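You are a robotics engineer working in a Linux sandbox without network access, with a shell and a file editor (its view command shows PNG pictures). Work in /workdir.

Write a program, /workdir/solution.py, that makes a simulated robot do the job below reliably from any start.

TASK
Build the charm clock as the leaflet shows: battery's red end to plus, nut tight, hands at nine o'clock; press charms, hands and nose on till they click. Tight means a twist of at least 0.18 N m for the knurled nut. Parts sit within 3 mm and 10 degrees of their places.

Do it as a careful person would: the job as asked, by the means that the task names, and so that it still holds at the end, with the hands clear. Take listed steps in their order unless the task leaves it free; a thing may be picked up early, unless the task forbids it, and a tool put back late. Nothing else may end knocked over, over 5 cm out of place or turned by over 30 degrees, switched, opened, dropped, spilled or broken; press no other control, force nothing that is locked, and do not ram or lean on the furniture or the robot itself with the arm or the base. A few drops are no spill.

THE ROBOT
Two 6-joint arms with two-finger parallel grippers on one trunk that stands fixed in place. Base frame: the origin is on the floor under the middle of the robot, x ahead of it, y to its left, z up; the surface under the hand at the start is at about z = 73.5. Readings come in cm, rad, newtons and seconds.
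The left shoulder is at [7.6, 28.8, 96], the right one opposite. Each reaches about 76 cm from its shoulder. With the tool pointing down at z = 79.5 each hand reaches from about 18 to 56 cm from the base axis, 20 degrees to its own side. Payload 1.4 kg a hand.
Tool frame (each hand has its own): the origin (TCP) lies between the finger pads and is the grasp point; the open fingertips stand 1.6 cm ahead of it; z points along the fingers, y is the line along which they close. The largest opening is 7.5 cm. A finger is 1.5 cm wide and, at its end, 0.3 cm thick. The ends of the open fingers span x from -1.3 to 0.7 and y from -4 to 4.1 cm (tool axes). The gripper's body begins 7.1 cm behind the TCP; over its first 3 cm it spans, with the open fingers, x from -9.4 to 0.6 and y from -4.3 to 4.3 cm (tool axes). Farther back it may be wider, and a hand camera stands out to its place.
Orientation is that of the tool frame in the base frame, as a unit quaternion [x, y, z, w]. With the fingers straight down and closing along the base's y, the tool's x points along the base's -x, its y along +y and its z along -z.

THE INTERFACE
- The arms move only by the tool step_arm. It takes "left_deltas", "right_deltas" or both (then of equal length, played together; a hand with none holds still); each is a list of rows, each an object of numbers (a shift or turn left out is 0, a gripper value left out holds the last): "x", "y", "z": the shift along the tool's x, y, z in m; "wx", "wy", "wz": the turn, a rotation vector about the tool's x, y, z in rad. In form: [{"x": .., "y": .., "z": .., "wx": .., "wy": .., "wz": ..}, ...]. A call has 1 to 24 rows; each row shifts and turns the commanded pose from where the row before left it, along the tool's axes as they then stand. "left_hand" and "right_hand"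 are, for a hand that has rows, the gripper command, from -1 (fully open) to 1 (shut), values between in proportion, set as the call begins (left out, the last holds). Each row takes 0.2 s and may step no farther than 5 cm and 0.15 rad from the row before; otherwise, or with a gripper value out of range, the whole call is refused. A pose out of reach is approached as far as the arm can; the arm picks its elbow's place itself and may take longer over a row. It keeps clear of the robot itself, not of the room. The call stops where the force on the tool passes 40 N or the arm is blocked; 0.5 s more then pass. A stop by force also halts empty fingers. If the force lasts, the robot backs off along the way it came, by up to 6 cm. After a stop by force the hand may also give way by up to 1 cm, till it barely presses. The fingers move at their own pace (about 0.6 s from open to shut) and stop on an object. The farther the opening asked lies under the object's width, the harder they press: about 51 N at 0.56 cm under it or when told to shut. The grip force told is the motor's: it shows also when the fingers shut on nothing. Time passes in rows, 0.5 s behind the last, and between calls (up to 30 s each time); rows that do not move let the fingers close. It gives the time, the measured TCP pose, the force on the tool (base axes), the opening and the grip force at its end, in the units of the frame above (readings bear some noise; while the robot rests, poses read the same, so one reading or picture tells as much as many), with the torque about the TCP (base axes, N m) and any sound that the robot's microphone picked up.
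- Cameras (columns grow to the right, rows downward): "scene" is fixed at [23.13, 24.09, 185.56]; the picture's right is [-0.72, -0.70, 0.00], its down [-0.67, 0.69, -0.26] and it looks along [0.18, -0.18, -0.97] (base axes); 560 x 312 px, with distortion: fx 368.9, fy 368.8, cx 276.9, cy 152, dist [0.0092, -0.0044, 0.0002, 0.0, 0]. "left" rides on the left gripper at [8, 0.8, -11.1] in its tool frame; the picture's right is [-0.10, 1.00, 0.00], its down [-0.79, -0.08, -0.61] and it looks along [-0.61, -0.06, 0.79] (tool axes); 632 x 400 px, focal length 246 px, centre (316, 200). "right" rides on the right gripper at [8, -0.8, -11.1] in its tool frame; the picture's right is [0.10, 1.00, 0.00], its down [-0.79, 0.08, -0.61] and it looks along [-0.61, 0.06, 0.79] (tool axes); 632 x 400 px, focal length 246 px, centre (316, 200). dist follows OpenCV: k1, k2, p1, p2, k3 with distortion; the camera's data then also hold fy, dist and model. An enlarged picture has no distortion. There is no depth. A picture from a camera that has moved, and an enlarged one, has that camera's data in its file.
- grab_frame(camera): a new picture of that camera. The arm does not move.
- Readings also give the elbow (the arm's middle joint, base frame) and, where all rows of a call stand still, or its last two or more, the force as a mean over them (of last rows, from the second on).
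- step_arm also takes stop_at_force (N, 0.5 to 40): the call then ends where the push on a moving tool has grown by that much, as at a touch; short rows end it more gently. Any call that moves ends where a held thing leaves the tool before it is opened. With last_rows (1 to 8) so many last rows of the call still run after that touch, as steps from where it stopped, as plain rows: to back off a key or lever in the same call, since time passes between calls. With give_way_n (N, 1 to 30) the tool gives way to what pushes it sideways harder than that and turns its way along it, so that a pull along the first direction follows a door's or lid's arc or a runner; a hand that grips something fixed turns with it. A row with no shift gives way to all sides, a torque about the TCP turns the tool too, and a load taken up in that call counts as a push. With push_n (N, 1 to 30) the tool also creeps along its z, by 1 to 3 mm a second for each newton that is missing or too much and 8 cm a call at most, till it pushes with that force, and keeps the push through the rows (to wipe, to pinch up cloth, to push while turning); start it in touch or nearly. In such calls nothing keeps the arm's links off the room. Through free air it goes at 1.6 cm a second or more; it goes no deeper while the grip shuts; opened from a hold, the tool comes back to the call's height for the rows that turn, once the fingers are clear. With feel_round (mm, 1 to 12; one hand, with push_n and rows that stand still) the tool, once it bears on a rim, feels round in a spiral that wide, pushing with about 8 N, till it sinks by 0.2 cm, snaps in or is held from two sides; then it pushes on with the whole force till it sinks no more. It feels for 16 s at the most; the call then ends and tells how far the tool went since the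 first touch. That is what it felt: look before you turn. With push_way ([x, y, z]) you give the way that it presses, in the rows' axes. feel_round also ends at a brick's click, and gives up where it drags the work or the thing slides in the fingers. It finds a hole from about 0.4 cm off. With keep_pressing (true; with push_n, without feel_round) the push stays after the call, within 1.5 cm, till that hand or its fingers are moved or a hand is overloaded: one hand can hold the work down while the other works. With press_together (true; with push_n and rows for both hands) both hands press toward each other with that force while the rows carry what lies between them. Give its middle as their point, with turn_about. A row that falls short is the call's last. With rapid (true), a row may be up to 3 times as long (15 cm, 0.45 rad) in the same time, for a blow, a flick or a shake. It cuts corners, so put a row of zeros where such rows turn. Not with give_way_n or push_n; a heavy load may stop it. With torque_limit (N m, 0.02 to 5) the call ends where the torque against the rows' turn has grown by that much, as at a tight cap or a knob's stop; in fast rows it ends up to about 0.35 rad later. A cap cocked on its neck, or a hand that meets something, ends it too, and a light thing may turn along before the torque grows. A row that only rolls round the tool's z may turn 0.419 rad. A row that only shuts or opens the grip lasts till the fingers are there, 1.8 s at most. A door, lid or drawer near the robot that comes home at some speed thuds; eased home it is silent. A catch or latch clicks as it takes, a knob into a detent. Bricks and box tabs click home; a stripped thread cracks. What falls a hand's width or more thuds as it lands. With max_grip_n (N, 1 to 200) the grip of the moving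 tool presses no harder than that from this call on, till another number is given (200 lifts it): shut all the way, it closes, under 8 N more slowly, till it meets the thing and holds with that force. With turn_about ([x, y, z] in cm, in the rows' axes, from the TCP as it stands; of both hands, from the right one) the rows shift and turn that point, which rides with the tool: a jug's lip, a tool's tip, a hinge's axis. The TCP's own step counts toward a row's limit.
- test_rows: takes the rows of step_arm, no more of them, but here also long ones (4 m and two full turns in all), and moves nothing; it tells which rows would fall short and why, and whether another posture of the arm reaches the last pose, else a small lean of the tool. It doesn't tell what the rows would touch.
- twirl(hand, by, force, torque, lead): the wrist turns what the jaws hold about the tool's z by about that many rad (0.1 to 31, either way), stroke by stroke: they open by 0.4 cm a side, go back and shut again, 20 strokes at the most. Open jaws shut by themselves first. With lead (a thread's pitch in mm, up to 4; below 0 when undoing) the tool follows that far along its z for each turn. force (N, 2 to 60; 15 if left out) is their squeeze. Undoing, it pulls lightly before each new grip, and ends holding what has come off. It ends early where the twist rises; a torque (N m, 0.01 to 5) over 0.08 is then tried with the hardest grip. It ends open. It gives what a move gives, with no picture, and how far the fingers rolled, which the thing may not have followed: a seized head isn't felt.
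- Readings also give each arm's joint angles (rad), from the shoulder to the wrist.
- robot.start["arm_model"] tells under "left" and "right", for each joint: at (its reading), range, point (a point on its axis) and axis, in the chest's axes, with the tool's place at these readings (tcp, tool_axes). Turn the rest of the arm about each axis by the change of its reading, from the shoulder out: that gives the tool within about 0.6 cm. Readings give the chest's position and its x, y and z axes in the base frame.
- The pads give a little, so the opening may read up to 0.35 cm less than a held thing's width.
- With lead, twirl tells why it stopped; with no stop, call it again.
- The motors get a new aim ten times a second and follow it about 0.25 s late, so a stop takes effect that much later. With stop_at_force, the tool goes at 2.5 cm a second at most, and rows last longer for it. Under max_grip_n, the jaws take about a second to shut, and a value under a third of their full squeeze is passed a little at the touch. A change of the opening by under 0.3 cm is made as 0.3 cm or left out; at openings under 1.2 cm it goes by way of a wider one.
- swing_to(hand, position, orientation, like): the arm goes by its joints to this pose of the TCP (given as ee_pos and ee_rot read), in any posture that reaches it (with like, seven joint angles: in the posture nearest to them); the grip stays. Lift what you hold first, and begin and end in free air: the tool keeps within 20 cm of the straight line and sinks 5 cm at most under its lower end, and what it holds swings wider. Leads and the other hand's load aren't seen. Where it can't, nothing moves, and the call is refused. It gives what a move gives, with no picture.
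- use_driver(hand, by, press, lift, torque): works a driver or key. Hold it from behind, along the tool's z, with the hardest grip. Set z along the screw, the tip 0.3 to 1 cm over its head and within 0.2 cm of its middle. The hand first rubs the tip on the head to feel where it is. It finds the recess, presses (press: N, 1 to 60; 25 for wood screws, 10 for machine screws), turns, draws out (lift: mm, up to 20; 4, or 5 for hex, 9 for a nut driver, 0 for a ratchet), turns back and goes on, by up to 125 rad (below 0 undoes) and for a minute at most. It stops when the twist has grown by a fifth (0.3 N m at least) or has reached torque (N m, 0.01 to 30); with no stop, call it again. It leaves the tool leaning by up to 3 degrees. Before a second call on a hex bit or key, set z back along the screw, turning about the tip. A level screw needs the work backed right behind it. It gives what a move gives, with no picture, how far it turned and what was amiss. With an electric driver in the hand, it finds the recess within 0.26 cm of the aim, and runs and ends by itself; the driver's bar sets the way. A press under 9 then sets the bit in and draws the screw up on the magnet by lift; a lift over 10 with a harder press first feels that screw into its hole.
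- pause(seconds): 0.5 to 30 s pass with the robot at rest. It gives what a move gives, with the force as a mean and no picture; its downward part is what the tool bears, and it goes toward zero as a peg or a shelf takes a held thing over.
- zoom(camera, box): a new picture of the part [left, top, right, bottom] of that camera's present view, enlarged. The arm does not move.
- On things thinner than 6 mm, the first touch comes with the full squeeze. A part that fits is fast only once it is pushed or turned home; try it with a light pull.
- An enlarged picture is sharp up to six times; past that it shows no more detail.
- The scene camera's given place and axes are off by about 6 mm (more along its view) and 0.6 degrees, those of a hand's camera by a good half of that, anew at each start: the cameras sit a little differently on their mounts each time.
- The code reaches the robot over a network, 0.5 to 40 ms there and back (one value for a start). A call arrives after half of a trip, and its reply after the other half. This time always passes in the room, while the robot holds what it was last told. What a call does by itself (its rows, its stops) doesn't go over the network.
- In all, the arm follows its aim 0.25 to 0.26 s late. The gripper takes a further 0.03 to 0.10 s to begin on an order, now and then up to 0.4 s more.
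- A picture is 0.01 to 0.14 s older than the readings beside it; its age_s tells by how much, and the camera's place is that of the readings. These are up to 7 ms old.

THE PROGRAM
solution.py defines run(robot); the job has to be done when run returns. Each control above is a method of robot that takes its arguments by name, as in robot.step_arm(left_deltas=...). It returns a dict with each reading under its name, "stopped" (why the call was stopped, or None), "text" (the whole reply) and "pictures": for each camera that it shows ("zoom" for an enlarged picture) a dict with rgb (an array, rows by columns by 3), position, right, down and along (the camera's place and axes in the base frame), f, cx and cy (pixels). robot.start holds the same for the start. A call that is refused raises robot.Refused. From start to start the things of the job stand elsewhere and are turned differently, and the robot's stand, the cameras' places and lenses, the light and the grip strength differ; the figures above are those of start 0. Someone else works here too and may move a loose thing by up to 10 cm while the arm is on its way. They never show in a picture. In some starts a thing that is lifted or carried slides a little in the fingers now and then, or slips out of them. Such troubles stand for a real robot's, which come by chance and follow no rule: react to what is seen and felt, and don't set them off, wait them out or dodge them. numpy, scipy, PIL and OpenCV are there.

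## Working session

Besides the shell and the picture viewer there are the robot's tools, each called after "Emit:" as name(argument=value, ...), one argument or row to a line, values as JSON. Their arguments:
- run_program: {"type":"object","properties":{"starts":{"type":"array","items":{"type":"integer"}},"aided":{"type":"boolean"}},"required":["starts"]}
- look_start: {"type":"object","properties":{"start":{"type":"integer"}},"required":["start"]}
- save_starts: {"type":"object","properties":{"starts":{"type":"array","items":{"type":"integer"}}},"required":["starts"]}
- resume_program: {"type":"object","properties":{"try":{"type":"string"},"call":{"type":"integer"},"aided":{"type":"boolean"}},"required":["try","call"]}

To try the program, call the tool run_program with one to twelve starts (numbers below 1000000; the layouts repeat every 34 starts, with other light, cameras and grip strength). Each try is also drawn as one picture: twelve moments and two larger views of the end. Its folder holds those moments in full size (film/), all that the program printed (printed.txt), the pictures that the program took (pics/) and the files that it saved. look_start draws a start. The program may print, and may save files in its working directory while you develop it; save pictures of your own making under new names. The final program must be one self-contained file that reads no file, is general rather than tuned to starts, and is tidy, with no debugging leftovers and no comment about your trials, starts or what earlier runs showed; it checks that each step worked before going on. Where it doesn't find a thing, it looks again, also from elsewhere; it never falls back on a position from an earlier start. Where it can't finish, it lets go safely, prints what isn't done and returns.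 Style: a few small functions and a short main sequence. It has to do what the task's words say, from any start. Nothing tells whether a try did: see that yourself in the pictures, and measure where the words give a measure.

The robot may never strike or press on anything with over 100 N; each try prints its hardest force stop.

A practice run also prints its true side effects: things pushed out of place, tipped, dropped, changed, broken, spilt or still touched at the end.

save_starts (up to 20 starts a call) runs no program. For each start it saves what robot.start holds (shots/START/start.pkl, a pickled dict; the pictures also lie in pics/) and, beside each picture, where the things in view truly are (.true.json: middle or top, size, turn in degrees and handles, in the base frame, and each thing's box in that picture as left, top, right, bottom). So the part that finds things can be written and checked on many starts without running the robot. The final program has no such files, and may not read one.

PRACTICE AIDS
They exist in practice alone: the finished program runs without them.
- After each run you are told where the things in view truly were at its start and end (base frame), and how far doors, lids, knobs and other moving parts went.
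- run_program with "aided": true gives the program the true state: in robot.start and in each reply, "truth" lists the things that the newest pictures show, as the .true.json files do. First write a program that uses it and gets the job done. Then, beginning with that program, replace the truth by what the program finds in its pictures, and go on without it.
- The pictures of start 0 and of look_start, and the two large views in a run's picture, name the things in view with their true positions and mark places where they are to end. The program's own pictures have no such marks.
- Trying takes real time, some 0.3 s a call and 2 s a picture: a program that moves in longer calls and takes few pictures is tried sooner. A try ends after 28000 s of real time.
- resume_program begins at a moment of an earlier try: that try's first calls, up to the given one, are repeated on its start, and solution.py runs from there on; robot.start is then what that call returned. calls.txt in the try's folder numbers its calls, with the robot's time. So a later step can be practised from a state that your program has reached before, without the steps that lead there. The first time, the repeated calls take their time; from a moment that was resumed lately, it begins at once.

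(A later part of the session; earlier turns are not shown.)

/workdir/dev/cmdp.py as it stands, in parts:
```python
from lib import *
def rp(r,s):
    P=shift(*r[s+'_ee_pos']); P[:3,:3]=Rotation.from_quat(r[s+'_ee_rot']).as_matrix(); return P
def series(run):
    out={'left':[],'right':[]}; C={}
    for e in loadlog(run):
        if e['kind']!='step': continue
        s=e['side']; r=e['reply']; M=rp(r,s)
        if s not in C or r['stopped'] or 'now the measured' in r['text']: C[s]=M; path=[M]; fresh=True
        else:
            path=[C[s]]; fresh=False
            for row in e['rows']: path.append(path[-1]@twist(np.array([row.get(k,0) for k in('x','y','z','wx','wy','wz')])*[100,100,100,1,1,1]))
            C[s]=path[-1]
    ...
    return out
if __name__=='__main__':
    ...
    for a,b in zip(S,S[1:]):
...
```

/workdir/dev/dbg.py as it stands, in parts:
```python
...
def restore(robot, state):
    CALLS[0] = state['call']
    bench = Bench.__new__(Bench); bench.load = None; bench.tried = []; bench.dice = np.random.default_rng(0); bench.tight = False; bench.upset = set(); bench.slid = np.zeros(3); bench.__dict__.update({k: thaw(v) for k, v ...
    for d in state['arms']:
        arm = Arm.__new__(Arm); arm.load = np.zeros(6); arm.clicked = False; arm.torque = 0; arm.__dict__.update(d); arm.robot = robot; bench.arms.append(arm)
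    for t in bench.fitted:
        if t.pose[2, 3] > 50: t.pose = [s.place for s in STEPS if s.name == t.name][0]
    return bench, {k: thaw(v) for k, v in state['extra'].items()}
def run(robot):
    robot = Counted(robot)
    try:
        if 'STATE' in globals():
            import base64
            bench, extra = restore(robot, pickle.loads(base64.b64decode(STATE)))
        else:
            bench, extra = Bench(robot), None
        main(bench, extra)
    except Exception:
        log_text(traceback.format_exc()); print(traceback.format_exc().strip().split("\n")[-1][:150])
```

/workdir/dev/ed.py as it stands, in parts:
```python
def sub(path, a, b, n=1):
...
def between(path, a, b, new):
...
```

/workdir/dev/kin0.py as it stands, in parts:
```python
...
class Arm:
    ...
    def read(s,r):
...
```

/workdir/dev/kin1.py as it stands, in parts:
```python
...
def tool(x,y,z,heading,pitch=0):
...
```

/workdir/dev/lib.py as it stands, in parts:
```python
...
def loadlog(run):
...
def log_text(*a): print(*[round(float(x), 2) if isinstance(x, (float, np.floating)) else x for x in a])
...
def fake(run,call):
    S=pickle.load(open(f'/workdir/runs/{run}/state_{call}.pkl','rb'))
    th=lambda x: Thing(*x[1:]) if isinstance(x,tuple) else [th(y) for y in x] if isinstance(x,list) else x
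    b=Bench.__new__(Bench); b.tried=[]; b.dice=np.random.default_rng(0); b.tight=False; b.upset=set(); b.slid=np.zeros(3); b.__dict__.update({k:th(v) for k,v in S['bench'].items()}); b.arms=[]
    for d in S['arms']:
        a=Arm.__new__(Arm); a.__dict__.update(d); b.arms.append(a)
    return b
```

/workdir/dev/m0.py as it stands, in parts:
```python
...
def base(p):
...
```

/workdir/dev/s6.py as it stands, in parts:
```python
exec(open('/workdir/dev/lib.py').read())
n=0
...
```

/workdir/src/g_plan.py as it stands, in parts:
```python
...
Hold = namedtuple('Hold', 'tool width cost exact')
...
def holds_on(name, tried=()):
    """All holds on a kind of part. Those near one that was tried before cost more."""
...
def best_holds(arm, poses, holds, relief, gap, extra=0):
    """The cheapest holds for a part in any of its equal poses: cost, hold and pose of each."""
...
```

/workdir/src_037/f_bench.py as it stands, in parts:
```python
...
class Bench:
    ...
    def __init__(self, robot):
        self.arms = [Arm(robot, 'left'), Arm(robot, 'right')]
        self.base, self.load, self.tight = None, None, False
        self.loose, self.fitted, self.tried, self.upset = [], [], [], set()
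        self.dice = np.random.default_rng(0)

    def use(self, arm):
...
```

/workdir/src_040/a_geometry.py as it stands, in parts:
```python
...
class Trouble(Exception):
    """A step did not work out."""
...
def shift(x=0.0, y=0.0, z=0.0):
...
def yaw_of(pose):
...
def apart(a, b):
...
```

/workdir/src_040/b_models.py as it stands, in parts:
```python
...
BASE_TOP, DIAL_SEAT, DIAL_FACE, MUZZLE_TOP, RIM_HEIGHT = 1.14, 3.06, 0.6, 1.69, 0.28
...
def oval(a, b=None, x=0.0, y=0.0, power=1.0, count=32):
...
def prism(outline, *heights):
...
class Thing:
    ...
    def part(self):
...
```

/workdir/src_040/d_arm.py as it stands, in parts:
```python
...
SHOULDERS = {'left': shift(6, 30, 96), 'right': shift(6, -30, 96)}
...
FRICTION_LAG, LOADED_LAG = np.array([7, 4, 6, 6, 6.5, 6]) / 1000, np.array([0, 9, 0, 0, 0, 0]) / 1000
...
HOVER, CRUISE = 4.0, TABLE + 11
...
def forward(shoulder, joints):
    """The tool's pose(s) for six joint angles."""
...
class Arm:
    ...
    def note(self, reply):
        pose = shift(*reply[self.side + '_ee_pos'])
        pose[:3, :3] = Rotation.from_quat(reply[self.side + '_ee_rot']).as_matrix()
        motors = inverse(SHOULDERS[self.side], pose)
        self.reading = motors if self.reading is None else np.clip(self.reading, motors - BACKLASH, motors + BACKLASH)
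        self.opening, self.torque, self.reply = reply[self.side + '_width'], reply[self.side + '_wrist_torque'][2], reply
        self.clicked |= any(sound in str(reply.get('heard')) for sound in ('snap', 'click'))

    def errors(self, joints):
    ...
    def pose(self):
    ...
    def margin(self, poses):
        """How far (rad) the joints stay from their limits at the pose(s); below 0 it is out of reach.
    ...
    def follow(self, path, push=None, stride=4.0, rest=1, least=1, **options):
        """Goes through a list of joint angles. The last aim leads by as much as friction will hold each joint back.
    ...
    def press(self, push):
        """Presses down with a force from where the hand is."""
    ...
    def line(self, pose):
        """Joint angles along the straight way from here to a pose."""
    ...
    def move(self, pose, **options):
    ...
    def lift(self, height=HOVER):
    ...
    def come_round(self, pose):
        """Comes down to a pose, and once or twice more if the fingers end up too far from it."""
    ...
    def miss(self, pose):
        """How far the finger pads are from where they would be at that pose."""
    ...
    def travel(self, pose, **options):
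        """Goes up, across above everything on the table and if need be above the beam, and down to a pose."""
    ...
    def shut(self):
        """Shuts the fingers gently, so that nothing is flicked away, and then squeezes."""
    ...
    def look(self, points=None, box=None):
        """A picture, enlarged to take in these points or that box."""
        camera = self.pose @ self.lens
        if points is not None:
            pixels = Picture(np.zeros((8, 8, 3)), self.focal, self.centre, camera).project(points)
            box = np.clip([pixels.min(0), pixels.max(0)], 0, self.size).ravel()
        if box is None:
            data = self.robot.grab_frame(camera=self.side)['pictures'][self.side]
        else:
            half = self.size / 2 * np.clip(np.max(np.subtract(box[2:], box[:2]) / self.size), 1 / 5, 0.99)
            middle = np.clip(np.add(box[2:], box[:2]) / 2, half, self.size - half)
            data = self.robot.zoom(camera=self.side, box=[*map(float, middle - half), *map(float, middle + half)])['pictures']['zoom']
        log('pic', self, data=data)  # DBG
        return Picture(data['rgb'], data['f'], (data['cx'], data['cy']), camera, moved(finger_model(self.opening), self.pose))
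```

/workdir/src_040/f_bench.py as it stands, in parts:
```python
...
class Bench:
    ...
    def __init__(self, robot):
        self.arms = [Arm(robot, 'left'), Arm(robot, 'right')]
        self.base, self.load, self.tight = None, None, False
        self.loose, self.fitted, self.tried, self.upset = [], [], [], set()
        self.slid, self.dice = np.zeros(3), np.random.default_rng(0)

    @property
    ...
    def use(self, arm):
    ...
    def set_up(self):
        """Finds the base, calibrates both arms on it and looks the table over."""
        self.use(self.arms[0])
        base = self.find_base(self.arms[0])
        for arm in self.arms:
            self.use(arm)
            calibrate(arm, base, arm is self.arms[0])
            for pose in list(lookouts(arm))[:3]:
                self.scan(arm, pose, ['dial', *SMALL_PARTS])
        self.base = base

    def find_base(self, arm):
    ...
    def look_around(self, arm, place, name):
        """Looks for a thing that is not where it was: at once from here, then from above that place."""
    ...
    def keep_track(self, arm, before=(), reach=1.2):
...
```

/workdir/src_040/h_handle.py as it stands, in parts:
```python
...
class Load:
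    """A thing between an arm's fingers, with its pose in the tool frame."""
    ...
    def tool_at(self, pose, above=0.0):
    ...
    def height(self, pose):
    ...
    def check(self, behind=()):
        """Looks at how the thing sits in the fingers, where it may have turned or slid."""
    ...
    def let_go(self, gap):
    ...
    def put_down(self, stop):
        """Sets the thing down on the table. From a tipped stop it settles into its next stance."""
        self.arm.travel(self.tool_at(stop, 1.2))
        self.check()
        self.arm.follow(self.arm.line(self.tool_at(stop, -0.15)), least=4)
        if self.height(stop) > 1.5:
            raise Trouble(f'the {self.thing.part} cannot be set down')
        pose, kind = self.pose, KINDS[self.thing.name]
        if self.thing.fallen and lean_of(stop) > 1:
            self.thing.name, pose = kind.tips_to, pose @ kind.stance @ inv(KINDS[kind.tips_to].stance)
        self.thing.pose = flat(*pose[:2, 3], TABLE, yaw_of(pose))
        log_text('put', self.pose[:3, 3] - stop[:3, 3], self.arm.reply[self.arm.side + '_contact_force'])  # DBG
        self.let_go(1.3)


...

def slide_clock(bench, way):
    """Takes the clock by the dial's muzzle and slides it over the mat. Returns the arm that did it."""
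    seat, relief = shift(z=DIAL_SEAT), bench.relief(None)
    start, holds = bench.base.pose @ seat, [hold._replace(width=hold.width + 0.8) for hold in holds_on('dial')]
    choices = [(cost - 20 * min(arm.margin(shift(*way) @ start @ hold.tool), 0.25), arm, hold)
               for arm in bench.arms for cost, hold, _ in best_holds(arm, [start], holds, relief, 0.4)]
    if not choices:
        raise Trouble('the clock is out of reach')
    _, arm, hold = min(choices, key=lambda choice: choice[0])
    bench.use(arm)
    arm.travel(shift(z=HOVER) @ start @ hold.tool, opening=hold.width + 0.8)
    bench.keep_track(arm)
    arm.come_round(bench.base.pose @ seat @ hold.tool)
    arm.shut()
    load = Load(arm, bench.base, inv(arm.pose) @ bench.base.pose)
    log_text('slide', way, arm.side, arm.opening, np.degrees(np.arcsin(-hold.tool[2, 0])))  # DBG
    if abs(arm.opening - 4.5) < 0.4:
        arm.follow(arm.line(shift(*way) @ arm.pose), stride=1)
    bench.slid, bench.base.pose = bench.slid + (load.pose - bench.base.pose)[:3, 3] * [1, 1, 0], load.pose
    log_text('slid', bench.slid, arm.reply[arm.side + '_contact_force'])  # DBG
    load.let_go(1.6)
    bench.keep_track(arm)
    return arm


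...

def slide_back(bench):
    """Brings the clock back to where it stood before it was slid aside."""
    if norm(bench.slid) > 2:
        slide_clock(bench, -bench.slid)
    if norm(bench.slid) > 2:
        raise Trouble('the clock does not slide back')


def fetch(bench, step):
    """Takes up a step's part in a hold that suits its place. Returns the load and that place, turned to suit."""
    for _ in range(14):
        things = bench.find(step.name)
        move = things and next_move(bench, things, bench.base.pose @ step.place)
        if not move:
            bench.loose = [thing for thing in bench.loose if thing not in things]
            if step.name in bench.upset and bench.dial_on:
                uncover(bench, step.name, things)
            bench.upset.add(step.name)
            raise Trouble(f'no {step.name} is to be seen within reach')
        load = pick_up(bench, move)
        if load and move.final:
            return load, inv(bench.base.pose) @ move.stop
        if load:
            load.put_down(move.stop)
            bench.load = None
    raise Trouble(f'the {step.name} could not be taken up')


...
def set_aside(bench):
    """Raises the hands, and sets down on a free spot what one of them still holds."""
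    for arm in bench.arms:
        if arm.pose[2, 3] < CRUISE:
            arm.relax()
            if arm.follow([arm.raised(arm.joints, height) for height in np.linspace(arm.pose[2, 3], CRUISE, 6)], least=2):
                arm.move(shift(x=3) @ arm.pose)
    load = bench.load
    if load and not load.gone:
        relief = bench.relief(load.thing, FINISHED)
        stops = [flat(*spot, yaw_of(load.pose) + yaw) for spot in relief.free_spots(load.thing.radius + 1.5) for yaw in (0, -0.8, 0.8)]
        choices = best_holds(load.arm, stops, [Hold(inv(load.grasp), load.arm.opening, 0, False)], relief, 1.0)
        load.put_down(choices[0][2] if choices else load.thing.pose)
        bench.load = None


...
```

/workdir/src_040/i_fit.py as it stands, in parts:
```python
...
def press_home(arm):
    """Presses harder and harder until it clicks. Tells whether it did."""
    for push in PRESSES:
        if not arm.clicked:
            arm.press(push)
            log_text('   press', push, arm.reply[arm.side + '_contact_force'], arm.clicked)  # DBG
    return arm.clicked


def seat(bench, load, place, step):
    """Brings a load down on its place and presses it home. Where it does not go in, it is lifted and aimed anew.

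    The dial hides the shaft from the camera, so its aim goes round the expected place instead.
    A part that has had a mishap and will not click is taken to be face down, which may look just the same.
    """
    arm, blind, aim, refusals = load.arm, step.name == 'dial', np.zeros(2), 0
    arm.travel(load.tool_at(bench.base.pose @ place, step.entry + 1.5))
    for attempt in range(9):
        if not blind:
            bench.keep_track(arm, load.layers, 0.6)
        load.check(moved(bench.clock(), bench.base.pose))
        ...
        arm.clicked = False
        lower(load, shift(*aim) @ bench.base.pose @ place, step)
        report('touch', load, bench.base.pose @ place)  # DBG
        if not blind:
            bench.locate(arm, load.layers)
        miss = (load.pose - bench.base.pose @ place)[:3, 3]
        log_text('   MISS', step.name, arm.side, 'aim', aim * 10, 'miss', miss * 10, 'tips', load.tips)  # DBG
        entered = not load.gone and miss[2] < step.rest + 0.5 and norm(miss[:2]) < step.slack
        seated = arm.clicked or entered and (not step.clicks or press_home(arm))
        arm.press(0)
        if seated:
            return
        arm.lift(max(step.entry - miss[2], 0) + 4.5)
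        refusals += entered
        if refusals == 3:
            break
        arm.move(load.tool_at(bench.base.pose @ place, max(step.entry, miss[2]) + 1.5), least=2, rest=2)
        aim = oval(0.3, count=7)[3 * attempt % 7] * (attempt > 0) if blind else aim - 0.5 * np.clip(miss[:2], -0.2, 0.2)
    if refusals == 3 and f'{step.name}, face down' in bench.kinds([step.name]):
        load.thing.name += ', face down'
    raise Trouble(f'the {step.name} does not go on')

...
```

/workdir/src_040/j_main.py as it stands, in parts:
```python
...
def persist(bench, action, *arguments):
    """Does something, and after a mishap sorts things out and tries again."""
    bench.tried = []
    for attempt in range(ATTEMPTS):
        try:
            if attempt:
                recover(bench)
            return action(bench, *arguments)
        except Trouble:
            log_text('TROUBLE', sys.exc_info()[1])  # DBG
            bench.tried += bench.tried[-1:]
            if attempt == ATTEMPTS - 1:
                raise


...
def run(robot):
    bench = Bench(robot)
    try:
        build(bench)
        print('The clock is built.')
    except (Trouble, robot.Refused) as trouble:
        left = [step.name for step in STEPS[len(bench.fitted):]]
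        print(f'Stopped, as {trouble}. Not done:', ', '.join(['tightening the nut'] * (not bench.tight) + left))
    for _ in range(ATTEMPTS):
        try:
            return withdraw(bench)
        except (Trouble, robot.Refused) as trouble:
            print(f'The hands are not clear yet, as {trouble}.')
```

```bash
cd /workdir/dev; cat > /tmp/e5.py <<'EOF'
import sys; sys.path.insert(0,'/workdir/dev')
from ed import *
sub('d_arm.py', '''        self.clicked |= any(sound in str(reply.get('heard')) for sound in ('snap', 'click'))
''', '''        self.listen(reply)

    def listen(self, reply):
        self.clicked |= any(sound in str(reply.get('heard')) for sound in ('snap', 'click'))
        return reply
''')
sub('d_arm.py', "data = self.robot.grab_frame(camera=self.side)['pictures'][self.side]", "data = self.listen(self.robot.grab_frame(camera=self.side))['pictures'][self.side]")
sub('d_arm.py', '''            data = self.robot.zoom(camera=self.side, box=[*map(float, middle - half), *map(float, middle + half)])['pictures']['zoom']
''', '''            box = [*map(float, middle - half), *map(float, middle + half)]
            data = self.listen(self.robot.zoom(camera=self.side, box=box))['pictures']['zoom']
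''')
sub('i_fit.py', '''    """Presses harder and harder until it clicks. Tells whether it did."""''', '''    """Presses harder and harder until it clicks."""''')
sub('i_fit.py', '''arm.clicked)  # DBG
    return arm.clicked
''', '''arm.clicked)  # DBG
''')
sub('i_fit.py', '''        seated = arm.clicked or entered and (not step.clicks or press_home(arm))
        arm.press(0)
        if seated:
            return
        arm.lift(max(step.entry - miss[2], 0) + 4.5)
''', '''        if entered and step.clicks:
            press_home(arm)
        arm.press(0)
        down = arm.pose
        if arm.clicked or entered and not step.clicks:
            return
        arm.lift(max(step.entry - miss[2], 0) + 4.5)
        if arm.clicked:
            return arm.move(down, least=4, rest=3)
''')
sub('i_fit.py', '''    The dial hides the shaft''', '''    The click may come as late as the start of that lift; the hand then goes back down, as the clock hangs on the part.
    The dial hides the shaft''')
# home instead of slid
between('h_handle.py', "def slide_clock(bench, way):", "def fetch(", '''def slide_clock(bench, goal):
    """Takes the clock by the dial's muzzle and slides it over the mat to a pose. Returns the arm that did it."""
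    seat, relief = shift(z=DIAL_SEAT), bench.relief(None)
    holds = [hold._replace(width=hold.width + 0.8) for hold in holds_on('dial', bench.tried)]
    choices = [(cost - 20 * min(arm.margin(goal @ seat @ hold.tool), 0.25), arm, hold) for arm in bench.arms
               for cost, hold, _ in best_holds(arm, [bench.base.pose @ seat], holds, relief, 0.4)]
    if not choices:
        raise Trouble('the clock is out of reach')
    _, arm, hold = min(choices, key=lambda choice: choice[0])
    bench.use(arm)
    arm.travel(shift(z=HOVER) @ bench.base.pose @ seat @ hold.tool, opening=hold.width + 0.8)
    bench.keep_track(arm)
    arm.come_round(bench.base.pose @ seat @ hold.tool)
    arm.shut()
    load = Load(arm, bench.base, inv(arm.pose) @ bench.base.pose)
    log_text('slide', goal[:2, 3], arm.side, arm.opening, np.degrees(np.arcsin(-hold.tool[2, 0])))  # DBG
    if abs(arm.opening - 4.5) < 0.4:
        arm.follow(arm.line(load.tool_at(goal)), stride=1, rest=3)
    bench.base.pose = load.pose
    log_text('slid', load.pose[:2, 3], arm.reply[arm.side + '_contact_force'])  # DBG
    load.let_go(1.6)
    bench.keep_track(arm)
    return arm


def uncover(bench, name, things):
    """Slides the clock away from a thing that it hems in, or else from under one of the dial's ears, and looks there."""
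    home = bench.home[:3, 3]
    hidden = things[0].middle if things else home + [8, np.copysign(8, bench.base.pose[1, 3] - home[1]), 0]

    def merit(way):
        return norm(home + way - hidden) - sum(norm(home + way - thing.middle) < 10 + thing.radius for thing in bench.loose)

    if norm(hidden - home) < 18:
        way = max(prism(oval(10, count=12), 0)[3:10], key=merit)
        bench.look_around(slide_clock(bench, shift(*way) @ bench.home), hidden, name)


def slide_home(bench):
    """Brings the clock back to where it stood at first, if it has got far from there."""
    if bench.dial_on and (apart(bench.base.pose, bench.home) > 3 or abs(yaw_of(inv(bench.home) @ bench.base.pose)) > 0.3):
        slide_clock(bench, bench.home)


''')
sub('f_bench.py', "        self.slid, self.dice = np.zeros(3), np.random.default_rng(0)\n", "        self.dice = np.random.default_rng(0)\n")
sub('f_bench.py', "self.base, self.load, self.tight = None, None, False", "self.base, self.home, self.load, self.tight = None, None, None, False")
sub('f_bench.py', "        self.base = base\n", "        self.base, self.home = base, base.pose\n")
sub('j_main.py', 'slide_back', 'slide_home'); sub('/workdir/dev/x13.py', 'slide_back', 'slide_home')
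sub('/workdir/dev/dbg.py', " bench.slid = np.zeros(3);", "")
sub('/workdir/dev/dbg.py', "    for t in bench.fitted:\n", "    if not hasattr(bench, 'home'): bench.home = bench.base.pose\n    for t in bench.fitted:\n")
sub('/workdir/dev/lib.py', " b.slid=np.zeros(3);", "")
# set-down safety
sub('h_handle.py', '''        self.check()
        self.arm.follow(self.arm.line(self.tool_at(stop, -0.15)), least=4)
        if self.height(stop) > 1.5:
''', '''        self.check()
        if self.height(stop) < 2.7:
            self.arm.follow(self.arm.line(self.tool_at(stop, -0.15)), least=4)
        if self.height(stop) > 1.5:
''')
sub('h_handle.py', '''        choices = best_holds(load.arm, stops, [Hold(inv(load.grasp), load.arm.opening, 0, False)], relief, 1.0)
''', '''        hold, chance = Hold(inv(load.grasp), load.arm.opening, 0, False), bench.dice.uniform(0, 0.3, (len(stops), 1))
        choices = best_holds(load.arm, stops, [hold], relief, 1.0, chance)
''')
EOF
python /tmp/e5.py; cat > s7.py <<'EOF'
exec(open('/workdir/dev/lib.py').read())
H=[]
for r in sorted(glob.glob('/workdir/runs/040_start*'))[:5]:
    L=loadlog(r.split('/')[-1]); T=open(r+'/text.txt').read()
    by={e['call']:e for e in L}
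    for m in re.finditer(r'\[(\d+)\] put \[(.*?)\]',T):
        c=int(m[1]); z=float(m[2].split()[2])
        if c-1 in by and c in by: H.append(by[c-1]['pose'][2,3]-by[c]['pose'][2,3]+z)
print(len(H),np.percentile(H,[0,5,50,95,100]))
EOF
python s7.py
```

```text
35 [0.64 0.89 1.38 1.8  1.92]
```

```bash
cd /workdir/dev; cat cmd2.py | head -60; awk -F'[][]' '$2>=612 && $2<=663' ../runs/040_start78/text.txt | grep -E "down|near|touch" | cut -c1-120 | head -40
```

```text
from cmdp import *
def jac(s,q):
    P=forward(SHOULDERS[s],q); Q=forward(SHOULDERS[s],q+1e-5*np.eye(6))
    return np.c_[(Q[:,:3,3]-P[:3,3])/100,Rotation.from_matrix(Q[:,:3,:3]@P[:3,:3].T).as_rotvec()]/1e-5
if __name__=='__main__':
    s=sys.argv[2]; S=series(sys.argv[1])[s]; lo,hi=int(sys.argv[3]),int(sys.argv[4])
    for a,b in zip(S,S[1:]):
        if lo<=b['call']<=hi:
            r=b['e']['reply']; F=r.get(s+'_mean force') or r[s+'_contact_force']; W=np.r_[F,r[s+'_wrist_torque']]
            tau=-jac(s,b['q'])@W
            d=forward(SHOULDERS[s],b['aims'][-1])-forward(SHOULDERS[s],b['q'])
            print(b['call'],'err',((b['aims'][-1]-b['q'])*1000).round().astype(int),'tau/K',(tau/STIFFNESS*1e5).round().astype(int),'cart',(d[:3,3]*10).round(1),'q2',b['q'][2].round(2),s+'_mean force' in r)
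[615]    near [-1.9  0.5 11.6  0.5 -0.3  0.3] F [-0.6, -0.8, 0.1] 
[616]    down [-3.3 -2.7  2.7 -0.7  0.3  0.2] F [-2.0, 0.9, 0.5] 
[617]    down [-3.  -2.8  2.3 -0.6  0.7 -0.1] F [-1.7, 1.3, 6.0] 
[618]    down [-2.8 -2.8  2.2 -0.5  0.6 -0.1] F [0.7, 0.8, 10.2] 
[619]    down [-2.9 -3.2  1.9 -0.2  0.5 -0.1] F [1.5, 0.7, 10.7] 
[619]    touch [-2.9 -3.2  1.9 -0.2  0.5 -0.1] F [1.5, 0.7, 10.7] 
[626]    near [-1.5  2.1  2.5  0.1 -0.2  0.3] F [-1.2, -0.3, 1.6] 
[627]    down [-1.1  1.6  2.2  0.3  0.1  0.2] F [1.6, 0.3, 6.2] 
[628]    down [-0.4  1.2  1.8  0.9  0.1 -0.1] F [1.5, 1.6, 7.4] 
[629]    down [-0.3  0.8  1.3  0.7  0.2 -0.1] F [-1.8, 1.6, 10.2] 
[629]    touch [ 0.7  1.8  1.3  0.7  0.2 -0.1] F [-1.8, 1.6, 10.2] 
[636]    near [-2.5  5.3 13.5  0.9 -0.7  0.6] F [-0.3, 0.0, 0.3] 
[637]    down [-2.5 -2.8  1.7 -0.7  0.4  0.1] F [-3.1, 1.2, 0.1] 
[638]    down [-2.6 -2.9  1.1 -0.5  0.6  0.1] F [1.2, -0.3, 6.5] 
[639]    down [-2.3 -3.2  1.  -0.2  0.4  0. ] F [-1.0, 0.4, 7.3] 
[640]    touch [-0.9 -3.4  0.5 -0.3  0.4 -0. ] F [-1.9, 2.6, 8.3] 
[647]    near [ 0.9  1.9  6.3  0.3 -0.5 -0.2] F [-0.6, 0.1, 0.2] 
[648]    down [ 0.9  1.5  2.4  0.2 -0.4  0.3] F [-0.1, 0.0, 2.3] 
[649]    down [ 0.8  1.3  2.2  0.3 -0.2  0.3] F [1.2, -0.2, 6.1] 
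[650]    down [ 0.4  1.5  1.7  0.6 -0.1 -0.3] F [0.9, -0.1, 7.4] 
[651]    down [ 0.3  1.2  1.2  0.5 -0.1 -0.3] F [-2.5, 1.4, 7.3] 
[651]    touch [ 2.3  2.2  1.2  0.5 -0.1 -0.3] F [-2.5, 1.4, 7.3] 
[658]    near [-1.1 -0.9  5.4 -0.2 -0.2  0.3] F [0.2, 0.2, 0.9] 
[659]    down [-1.3 -2.2  1.3 -0.6 -0.1  0.2] F [-1.9, 1.2, 2.0] 
[660]    down [-1.1 -2.2  1.1 -0.6  0.2 -0.2] F [-2.4, 0.7, 3.8] 
[661]    down [-1.3 -2.4  0.9 -0.6  0.3 -0.1] F [-0.4, 0.3, 6.8] 
[662]    touch [-0.8 -2.6  0.4 -0.5  0.5 -0.2] F [-1.2, 0.6, 8.8] 
```

```bash
cd /workdir/dev; cat cmdp.py | head -40
```

```text
from lib import *
def rp(r,s):
    P=shift(*r[s+'_ee_pos']); P[:3,:3]=Rotation.from_quat(r[s+'_ee_rot']).as_matrix(); return P
def series(run):
    out={'left':[],'right':[]}; C={}
    for e in loadlog(run):
        if e['kind']!='step': continue
        s=e['side']; r=e['reply']; M=rp(r,s)
        if s not in C or r['stopped'] or 'now the measured' in r['text']: C[s]=M; path=[M]; fresh=True
        else:
            path=[C[s]]; fresh=False
            for row in e['rows']: path.append(path[-1]@twist(np.array([row.get(k,0) for k in('x','y','z','wx','wy','wz')])*[100,100,100,1,1,1]))
            C[s]=path[-1]
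        out[s].append(dict(call=e['call'],aims=inverse(SHOULDERS[s],np.array(path)),q=inverse(SHOULDERS[s],M),j=np.array(r[s+'_joint angles']),fresh=fresh,F=r[s+'_contact_force'],text=r['text'],e=e))
    return out
if __name__=='__main__':
    S=series(sys.argv[1])[sys.argv[2]]; lo,hi=int(sys.argv[3]),int(sys.argv[4])
    for a,b in zip(S,S[1:]):
        if lo<=b['call']<=hi: print(b['call'],len(b['aims'])-1,'daim',((b['aims'][-1]-b['aims'][0])*1000).round().astype(int),'dq',((b['q']-a['q'])*1000).round().astype(int),'err',((b['aims'][-1]-b['q'])*1000).round().astype(int))
```

```bash
cd /workdir/dev; cat > s8.py <<'EOF'
from cmdp import *
np.set_printoptions(precision=1)
for r in sorted(glob.glob('/workdir/runs/040_start*')):
    run=r.split('/')[-1]; SS=series(run); T=open(r+'/text.txt').read()
    for s in ('left','right'):
        S=SS[s]; R=[[] for _ in range(6)]
        for a,b in zip(S,S[1:]):
            if b['fresh'] or norm(b['F'])>5 or len(b['aims'])<4 or forward(SHOULDERS[s],b['q'])[2,3]<77: continue
            A=b['aims']; mv=np.flatnonzero(abs(np.diff(A,axis=0)).max(1)>1e-6)
            if not len(mv) or len(A)-2-mv[-1]<2: continue
            k=mv[-1]+1; d=A[k]-A[max(k-2,0)]
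            fr=FRICTION_LAG+LOADED_LAG*abs(np.sin(b['q'][1]))
            for j in range(6):
                if abs(d[j])>0.025: R[j].append((np.sign(d[j]),(A[-1][j]-b['q'][j])/fr[j]))
        out=[];off=[];sd=[]
        for j in range(6):
            x=np.array(R[j]).reshape(-1,2); p,m=x[x[:,0]>0,1],x[x[:,0]<0,1]
            out.append((np.median(p)-np.median(m))/2); off.append((np.median(p)+np.median(m))/2); sd.append(np.median(abs(np.r_[p-np.median(p),m-np.median(m)]))*1.5)
        n=len(re.findall(f'MISS .* {s} aim',T)); first=len(re.findall(f'MISS .* {s} aim \\[0. 0.\\]',T))
        print(run[4:],s[0],'ratio',np.array(out),'offset',np.array(off),'sd',np.array(sd),'tries/part',round(n/max(first,1),2),first)
EOF
python s8.py 2>/dev/null
```

```text
start17 l ratio [1.2 1.6 1.1 0.9 1.5 0.2] offset [-0.2 -0.2 -0.1 -0.4 -0.5 -0. ] sd [0.9 0.8 2.1 1.4 0.5 1.4] tries/part 1.31 13
start17 r ratio [1.8 1.6 0.8 1.  1.4 2.7] offset [ 1.2 -2.4  5.2 -1.8  0.1  0.8] sd [0.4 0.7 2.8 2.4 0.4 1.3] tries/part 1.2 5
start42 l ratio [-0.1  1.6  0.8  0.4  1.3  0.9] offset [-0.4 -0.  -0.8  0.1  1.1  0.1] sd [1.2 0.8 3.  2.6 0.3 1.2] tries/part 1.25 8
start42 r ratio [1.2 1.5 1.3 1.4 1.2 1.4] offset [ 2.4 -1.8  2.3  0.8 -0.5 -0.7] sd [0.8 0.8 2.  1.6 0.3 0.6] tries/part 1.45 11
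start69 l ratio [0.6 1.6 0.7 1.  1.7 1.1] offset [-0.5 -0.6 -0.8  1.1  1.2 -1. ] sd [1.  1.4 3.8 1.9 0.2 2.1] tries/part 1.47 15
start69 r ratio [0.5 1.6 1.3 0.9 1.4 1.5] offset [ 0.3  0.1 -1.5  1.4  0.9 -0.4] sd [0.1 0.5 1.4 1.2 0.4 0.5] tries/part 2.67 3
start71 l ratio [0.8 1.7 1.5 1.2 1.2 1.2] offset [-0.2 -0.9  0.6  0.1  0.1  0.4] sd [0.5 0.9 1.3 1.3 0.3 0.7] tries/part 0.0 0
start71 r ratio [0.5 1.5 1.8 1.3 0.9 0.9] offset [-0.4  0.3 -0.8 -0.1  0.1  0.8] sd [0.4 0.7 1.1 1.2 0.4 0.6] tries/part 0.0 0
start73 l ratio [0.5 1.4 1.  0.6 1.3 0.6] offset [-0.2 -0.6  0.2 -0.1 -0.3 -0.8] sd [0.5 0.6 2.  1.6 0.7 0.9] tries/part 1.33 12
start73 r ratio [0.5 1.5 1.8 1.2 1.4 0.9] offset [-0.3 -0.6 -1.7  1.7 -1.7 -0.1] sd [0.3 1.  1.7 1.1 0.2 0.9] tries/part 1.17 6
start74 l ratio [ 0.5  1.6  1.   1.   1.2 -0.1] offset [ 0.  -0.5  0.4 -0.5  2.  -1.1] sd [0.8 0.9 2.1 1.5 0.2 1.3] tries/part 1.2 10
start74 r ratio [-0.4  1.7  0.9  0.7  1.   1. ] offset [-0.6  1.3 -2.3  1.9  1.1  0.5] sd [1.2 0.6 2.  1.5 0.7 0.9] tries/part 1.5 8
start75 l ratio [1.2 1.5 0.8 0.4 1.5 0.6] offset [ 0.2 -0.7  1.1 -0.5  0.1 -0.2] sd [1.2 0.9 2.3 1.4 0.3 1.3] tries/part 1.82 17
start75 r ratio [0.3 1.7 0.9 0.3 0.9 1.1] offset [-0.7  1.1  0.5 -1.5  0.1  1.2] sd [0.8 0.7 2.1 1.6 0.5 1.3] tries/part 1.0 2
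start78 l ratio [0.5 1.5 0.9 0.8 1.4 1.4] offset [-0.3 -0.6 -0.7  0.7 -0.6  0.9] sd [0.3 0.8 2.2 1.8 0.3 0.9] tries/part 1.75 8
start78 r ratio [0.7 1.6 0.8 1.1 1.3 1.7] offset [-0.2 -0.1 -0.5  0.5 -0.6  0.6] sd [0.5 0.6 1.8 1.2 0.7 0.2] tries/part 2.67 3
start81 l ratio [0.7 1.6 1.3 1.  1.4 1.4] offset [-0.  -0.2 -1.1  0.7  0.   0.1] sd [0.3 1.3 3.4 2.4 0.5 0.9] tries/part 1.5 18
start81 r ratio [0.7 1.2 0.9 1.6 1.1 0.9] offset [ 1.1  0.8  1.4 -1.9  0.4  0.8] sd [0.6 0.8 3.3 1.5 0.7 0.9] tries/part 0.0 0
start82 l ratio [ 0.3  1.5 -0.4  0.2  1.3  0.9] offset [-0.2 -0.2 -2.   1.1  1.1 -0.4] sd [0.6 1.1 5.1 2.4 0.1 1.7] tries/part 1.0 3
start82 r ratio [0.1 1.5 0.4 0.8 1.7 1.1] offset [-1.   0.6  0.1 -1.5 -0.4  1. ] sd [0.7 0.8 3.  2.  1.1 1. ] tries/part 1.67 15
start83 l ratio [-0.8  1.6  0.8  0.6  1.1  1.8] offset [-0.8  0.2 -2.1  1.8  0.  -0.3] sd [2.  1.2 2.4 1.5 0.4 1.6] tries/part 1.71 17
start83 r ratio [0.9 1.8 1.1 1.3 1.1 1.8] offset [ 1.7 -0.9  2.9 -1.  -0.2 -0.2] sd [1.  0.9 2.4 1.3 0.2 0.9] tries/part 1.0 1
start9 l ratio [1.  1.7 0.3 1.  1.4 1.1] offset [ 0.4 -1.3  2.9 -1.6  0.8 -0.3] sd [0.9 1.2 4.6 2.  0.9 1.3] tries/part 1.42 12
start9 r ratio [1.1 1.3 1.1 0.7 1.3 2. ] offset [ 1.5 -0.8  1.  -2.2 -0.6  0.5] sd [0.9 1.1 1.8 2.5 0.5 0.8] tries/part 2.29 7
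```

```bash
cd /workdir/dev; cat > /tmp/e6.py <<'EOF'
import sys; sys.path.insert(0,'/workdir/dev')
from ed import *
sub('h_handle.py', "        choices = best_holds(load.arm, stops, [hold], relief, 1.0, chance)\n", "        choices = stops and best_holds(load.arm, stops, [hold], relief, 1.0, chance)\n")
sub('j_main.py', '''        except Trouble:
            log_text('TROUBLE', sys.exc_info()[1])  # DBG
''', '''        except Exception:
            log_text('TROUBLE', sys.exc_info()[1] if sys.exc_info()[0] is Trouble else 'Error ' + traceback.format_exc())  # DBG
''')
sub('j_main.py', "except (Trouble, robot.Refused) as trouble:", "except Exception as trouble:", 0)
EOF
python /tmp/e6.py; cd ..; awk -F'[][]' '$2>=892 && $2<=1048' runs/040_start9/text.txt | grep -v -E "down|near|touch|clock 0|held|round" | cut -c1-150 | head -50;  awk -F'[][]' '$2>=503 && $2<=731' runs/040_start75/text.txt | grep -v -E "down|near|touch|clock 0|held|round" | cut -c1-150 | head -60
```

```text
[892] truth [([55.3, 12.3, 77.8], [77.2, 78.3], 53.0, 0)] [55.68 12.11 77.14] 125.52
[892] SNAP star
[892] STEP 12 star
[892] route star [ 63.18 -31.87] 1.35 right final pitch 30.0 width 2.85
[895] hover star 0.99 0.59 0.99 [-0.26 -0.06  0.1 ] 1.92 z 0.13
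[901] gripped 2.55 2.85 [0.07 0.21 0.03] 53.2
[902]    grasp error [-0.14  0.09  0.08] tips 0.66
[912]    MISS star right aim [0. 0.] miss [4.27 1.46 2.08] tips 0.6
[922]    MISS star right aim [-1.   -0.73] miss [1.1  1.88 1.25] tips 0.5
[932]    MISS star right aim [-1.55 -1.67] miss [0.92 1.69 1.36] tips 0.49
[943]    MISS star right aim [-2.01 -2.52] miss [ 0.48 -0.87  2.62] tips 0.48
[944]    press 8 [-1.5, -3.0, 12.9] False
[945]    press 16 [-2.1, -2.1, 21.7] False
[946]    >> stopped in row 7 (right hand): the arm was blocked; the commanded pose is now the measured one
[946]    press 22 [0.7, -0.1, 3.3] False
[956]    MISS star right aim [-2.25 -2.08] miss [-1.27 -0.01  2.73] tips 0.5
[957]    press 8 [-2.4, -0.5, 12.7] False
[958]    press 16 [-1.7, -1.4, 20.7] False
[959]    press 22 [-2.0, -1.3, 26.5] False
[968]    MISS star right aim [-1.62 -2.08] miss [1.22 1.52 1.36] tips 0.5
[980]    MISS star right aim [-2.23 -2.84] miss [3.46 2.28 2.46] tips 0.5
[991]    MISS star right aim [-3.23 -3.84] miss [-0.47 -1.4   2.63] tips 0.5
[992]    press 8 [-1.7, -1.6, 14.4] False
[993]    press 16 [-2.4, -1.5, 22.2] False
[994]    >> stopped in row 7 (right hand): the arm was blocked; the commanded pose is now the measured one
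[994]    press 22 [1.2, -0.8, 3.7] False
[996] TROUBLE the star does not go on
[1001] put [ 0.15 -0.   -0.17] [-0.2, 0.2, 0.0]
[1008] route star [32.15  4.  ] 1.2 right final pitch 24.0 width 2.85
[1011] hover star 0.98 0.44 0.98 [-0.11 -0.09  0.08] -2.18 z 0.08
[1017] gripped 0.0 2.85 [0.02 0.15 0.15] 2.1
[1020] route star [32.05  3.9 ] 1.2 right final pitch 24.0 width 2.85
[1022] hover star 0.96 0.43 0.05 [ 0.76 -0.96  0.08] -36.06 z 0.08
[1022] route star [32.74  2.89] 1.2 right final pitch 24.0 width 2.85
[1025] hover star 0.94 0.45 0.94 [ 0.27  0.09 -0.08] -72.11 z -0.0
[1031] gripped 2.71 2.85 [-0.27 -0.14 -0.02] 56.6
[1032]    grasp error [ 0.05  0.18 -0.04] tips 0.57
[1040]    MISS star right aim [0. 0.] miss [0.69 0.35 0.9 ] tips 0.67
[1041]    press 8 [-2.8, -0.6, 11.7] False
[1042]    press 16 [-0.1, -0.1, 18.8] True
[1048] truth [([54.7, -2.8, 77.8], [77.2, 78.3], -23.0, 0)] [54.92 -3.18 77.2 ] -22.28
[1048] SNAP star
[1048] STEP 13 star
[1048] route star [ 42.62 -34.58] 0.11 right final pitch 0.0 width 2.85
[503] truth [([45.8, 23.4, 77.8], [77.2, 78.3], -91.0, 0)] [45.7  23.66 77.21] -90.51
[503] SNAP green bear
[503] STEP 4 blue bear
[503] route blue bear [27.4   3.66] 0.29 left final pitch -6.0 width 3.17
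[505] hover blue bear 0.81 0.45 0.81 [ 0.03  0.33 -0.05] -0.59 z -0.05
[515] gripped 3.13 3.17 [-0.07  0.28 -0.11] 51.0
[516]    grasp error [-0.   -0.13 -0.15] tips 0.44
[526]    MISS blue bear left aim [0. 0.] miss [-2.66 -0.17  2.78] tips 0.46
[537]    MISS blue bear left aim [1.   0.08] miss [ 4.46 -1.41  2.82] tips 0.44
[548]    MISS blue bear left aim [0.   0.79] miss [-2.24  2.58  3.01] tips 0.42
[558]    MISS blue bear left aim [ 1.   -0.21] miss [-1.8   0.48  3.1 ] tips 0.41
[559]    press 8 [1.0, 1.7, 13.5] False
[560]    press 16 [1.9, 0.5, 17.6] False
[561]    press 22 [1.3, 0.6, 23.8] False
[570]    MISS blue bear left aim [ 1.9  -0.45] miss [0.45 0.1  0.83] tips 0.39
[571]    press 8 [0.2, 0.7, 8.4] False
[572]    press 16 [-0.3, 0.6, 15.5] False
[573]    press 22 [-1.2, 1.5, 20.5] False
[578] TROUBLE the blue bear has slid too deep between the fingers
[583] put [ 0.19  0.37 -0.01] [0.4, 1.3, 2.9]
[588] route blue bear [30.19  6.37] 1.01 left final pitch 0.0 width 3.17
[590] hover blue bear 0.77 0.42 0.77 [ 0.15 -0.14 -0.07] 0.41 z -0.07
[596] gripped 3.11 3.17 [-0.11 -0.   -0.01] 50.8
[597]    grasp error [ 0.01 -0.08 -0.08] tips 0.51
[606]    MISS blue bear left aim [0. 0.] miss [-0.45 -0.5   1.7 ] tips 0.55
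[607]    press 8 [1.1, 0.0, 14.2] False
[608]    press 16 [1.5, 1.9, 14.7] True
[614] truth [([37.2, 15.3, 77.8], [77.2, 78.3], -92.0, 0)] [37.15 15.38 77.14] -91.03
[614] SNAP blue bear
[614] STEP 5 yellow bear
[614] route yellow bear [ 26.45 -23.09] 1.04 left final pitch 24.0 width 3.17
[616] hover yellow bear 0.92 0.41 0.92 [0.03 0.18 0.24] 0.15 z 0.19
[644] route yellow bear [ 26.43 -22.88] 0.98 left final pitch 24.0 width 3.17
[646] hover yellow bear 0.92 0.42 0.91 [ 0.02 -0.04  0.01] 0.29 z 0.19
[664] gripped 3.09 3.17 [-0.15  0.34 -0.5 ] 50.9
[665]    grasp error [-0.   -0.45 -0.52] tips 0.08
[668] route yellow bear [ 26.43 -22.83] 1.15 right [30.  4.] pitch 0.0 width 3.17
[673] hover yellow bear 0.93 0.4 0.96 [ 0.07 -0.34 -0.05] 0.94 z 0.12
[679] gripped 3.09 3.17 [-0.12  0.27  0.13] 51.0
[680]    grasp error [ 0.01 -0.2   0.11] tips 0.71
[684] put [-0.19 -0.2  -0.11] [0.3, 0.5, 4.2]
[687] route yellow bear [29.81  3.8 ] 0.02 left final pitch 0.0 width 3.17
[692] hover yellow bear 0.9 0.31 0.9 [ 0.18 -0.02  0.01] -0.54 z 0.01
[702] gripped 3.08 3.17 [ 0.04  0.66 -0.04] 50.0
[703]    grasp error [-0.01 -0.44 -0.02] tips 0.57
[714]    MISS yellow bear left aim [0. 0.] miss [2.   3.22 2.87] tips 0.66
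[723]    MISS yellow bear left aim [-1. -1.] miss [-0.52 -0.39  1.4 ] tips 0.67
[724]    press 8 [2.0, -0.5, 12.1] False
[725]    press 16 [0.4, 2.3, 16.3] True
[731] truth [([45.3, 6.8, 77.8], [77.2, 78.3], -91.0, 0)] [45.42  6.9  77.2 ] -90.98
[731] SNAP yellow bear
[731] STEP 6 red bear
[731] route red bear [ 33.33 -16.15] 1.26 right [30.  4.] pitch 0.0 width 3.17
```

```bash
cd /workdir; cat > /tmp/pit2.py <<'EOF'
import glob,re,collections,numpy as np
S=collections.defaultdict(list); Z=collections.Counter(); N=collections.Counter()
for f in glob.glob('runs/03[3-9]_start*/text.txt')+glob.glob('runs/04*_start*/text.txt'):
    n=0;name=None;final=False
    for l in open(f):
        m=re.search(r'route (.*?) \[.*pitch (-?[\d.]+) width ([\d.]+)',l)
        if m: pitch=float(m[2]); name=m[1].split()[-1]; n=0; w=float(m[3]); final='final' in l
        m=re.search(r'gripped ([\d.]+)',l)
        if m:
            o=float(m[1]); N[name,pitch>20]+=1; Z[name,pitch>20]+=o<0.6
        if 'MISS' in l: n+=1
        if n and ('truth' in l or 'TROUBLE' in l):
            S[name,w].append((o,n if 'truth' in l else -n,pitch)); n=0
for k in sorted(S):
    a=np.array(S[k]); med=np.median(a[:,0]); odd=abs(a[:,0]-med)>0.07
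    print(k,len(a),'med',med,'tries',abs(a[~odd,1]).mean().round(2),'fail',(a[~odd,1]<0).sum(),'odd',[(float(x),int(y),int(z)) for x,y,z in a[odd]][:14])
print({k:(Z[k],N[k]) for k in sorted(N)})
EOF
python /tmp/pit2.py
```

```text
('battery', 1.38) 35 med 1.29 tries 1.03 fail 0 odd []
('bear', 2.4) 4 med 2.235 tries 1.25 fail 0 odd []
('bear', 3.17) 132 med 3.11 tries 1.52 fail 2 odd []
('dial', 4.56) 35 med 4.5 tries 1.82 fail 0 odd [(4.35, -9, -6), (4.43, 1, 6), (4.35, 2, -6), (4.36, 1, 0), (4.33, 1, 0), (4.35, 1, -6), (4.36, 1, 0)]
('hand', 1.48) 64 med 1.37 tries 1.27 fail 0 odd []
('heart', 2.4) 135 med 2.33 tries 1.62 fail 5 odd []
('nose', 1.74) 32 med 1.64 tries 1.53 fail 0 odd []
('nut', 2.5) 34 med 2.41 tries 1.12 fail 0 odd [(2.49, 1, 0)]
('star', 2.85) 135 med 2.73 tries 1.5 fail 2 odd [(2.55, 1, 18), (2.53, 2, 24), (2.64, -5, 18), (2.49, -3, 24), (2.6, 1, 30), (2.52, 8, 18), (2.52, 1, 24), (2.52, 1, 18), (2.54, 2, 18), (2.63, 1, 24), (2.55, -8, 30)]
{('270', True): (0, 3), ('90', True): (0, 2), ('battery', False): (0, 39), ('battery', True): (0, 29), ('bear', False): (0, 171), ('bear', True): (1, 56), ('dial', False): (0, 37), ('dial', True): (0, 1), ('down', False): (0, 2), ('down', True): (1, 7), ('hand', False): (0, 63), ('hand', True): (15, 71), ('heart', False): (0, 119), ('heart', True): (4, 65), ('nose', False): (0, 22), ('nose', True): (1, 23), ('nut', False): (0, 35), ('nut', True): (1, 47), ('star', False): (3, 167), ('star', True): (9, 52)}
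```

```bash
cd /workdir; ls; wc -l src/*; cat dev/mk.sh; cat dev/final.sh; cat dev/x13.py; ls runs | tail -15
```

```text
__pycache__
dev
pics
runs
shots
solution.py
src
src_029
src_031
src_032
src_033pre
src_035
src_037
src_040
start0
   79 src/a_geometry.py
  288 src/b_models.py
  270 src/c_vision.py
  260 src/d_arm.py
  106 src/e_calibrate.py
  238 src/f_bench.py
  104 src/g_plan.py
  239 src/h_handle.py
  168 src/i_fit.py
   54 src/j_main.py
 1806 total
#!/bin/bash
# mk.sh script [run call]
cd /workdir; cat src/[a-y]_*.py dev/dbg.py "$1" > solution.py
if [ -n "$2" ]; then echo "STATE='$(base64 -w0 runs/$2/state_$3.pkl)'" >> solution.py; fi
python -m py_compile solution.py
#!/bin/bash
cd /workdir; cat src/[a-y]_*.py | grep -v '# DBG$' > solution.py; python -m py_compile solution.py; python -m pyflakes solution.py 2>/dev/null; wc -l solution.py


def resume(bench):
    for step in STEPS[len(bench.fitted):]:
        log_text('STEP', len(bench.fitted), step.name)
        persist(bench, fit, step)
        if step.name == 'nut':
            persist(bench, tighten)
        persist(bench, slide_home)
        snap(bench, step.name)
    log_text('DONE'); print('DONE')


def main(bench,extra):
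    try:
        build(bench)
    finally:
        withdraw(bench)
037_start9
038_start9
039_start39
040_start17
040_start42
040_start69
040_start71
040_start73
040_start74
040_start75
040_start78
040_start81
040_start82
040_start83
040_start9
```

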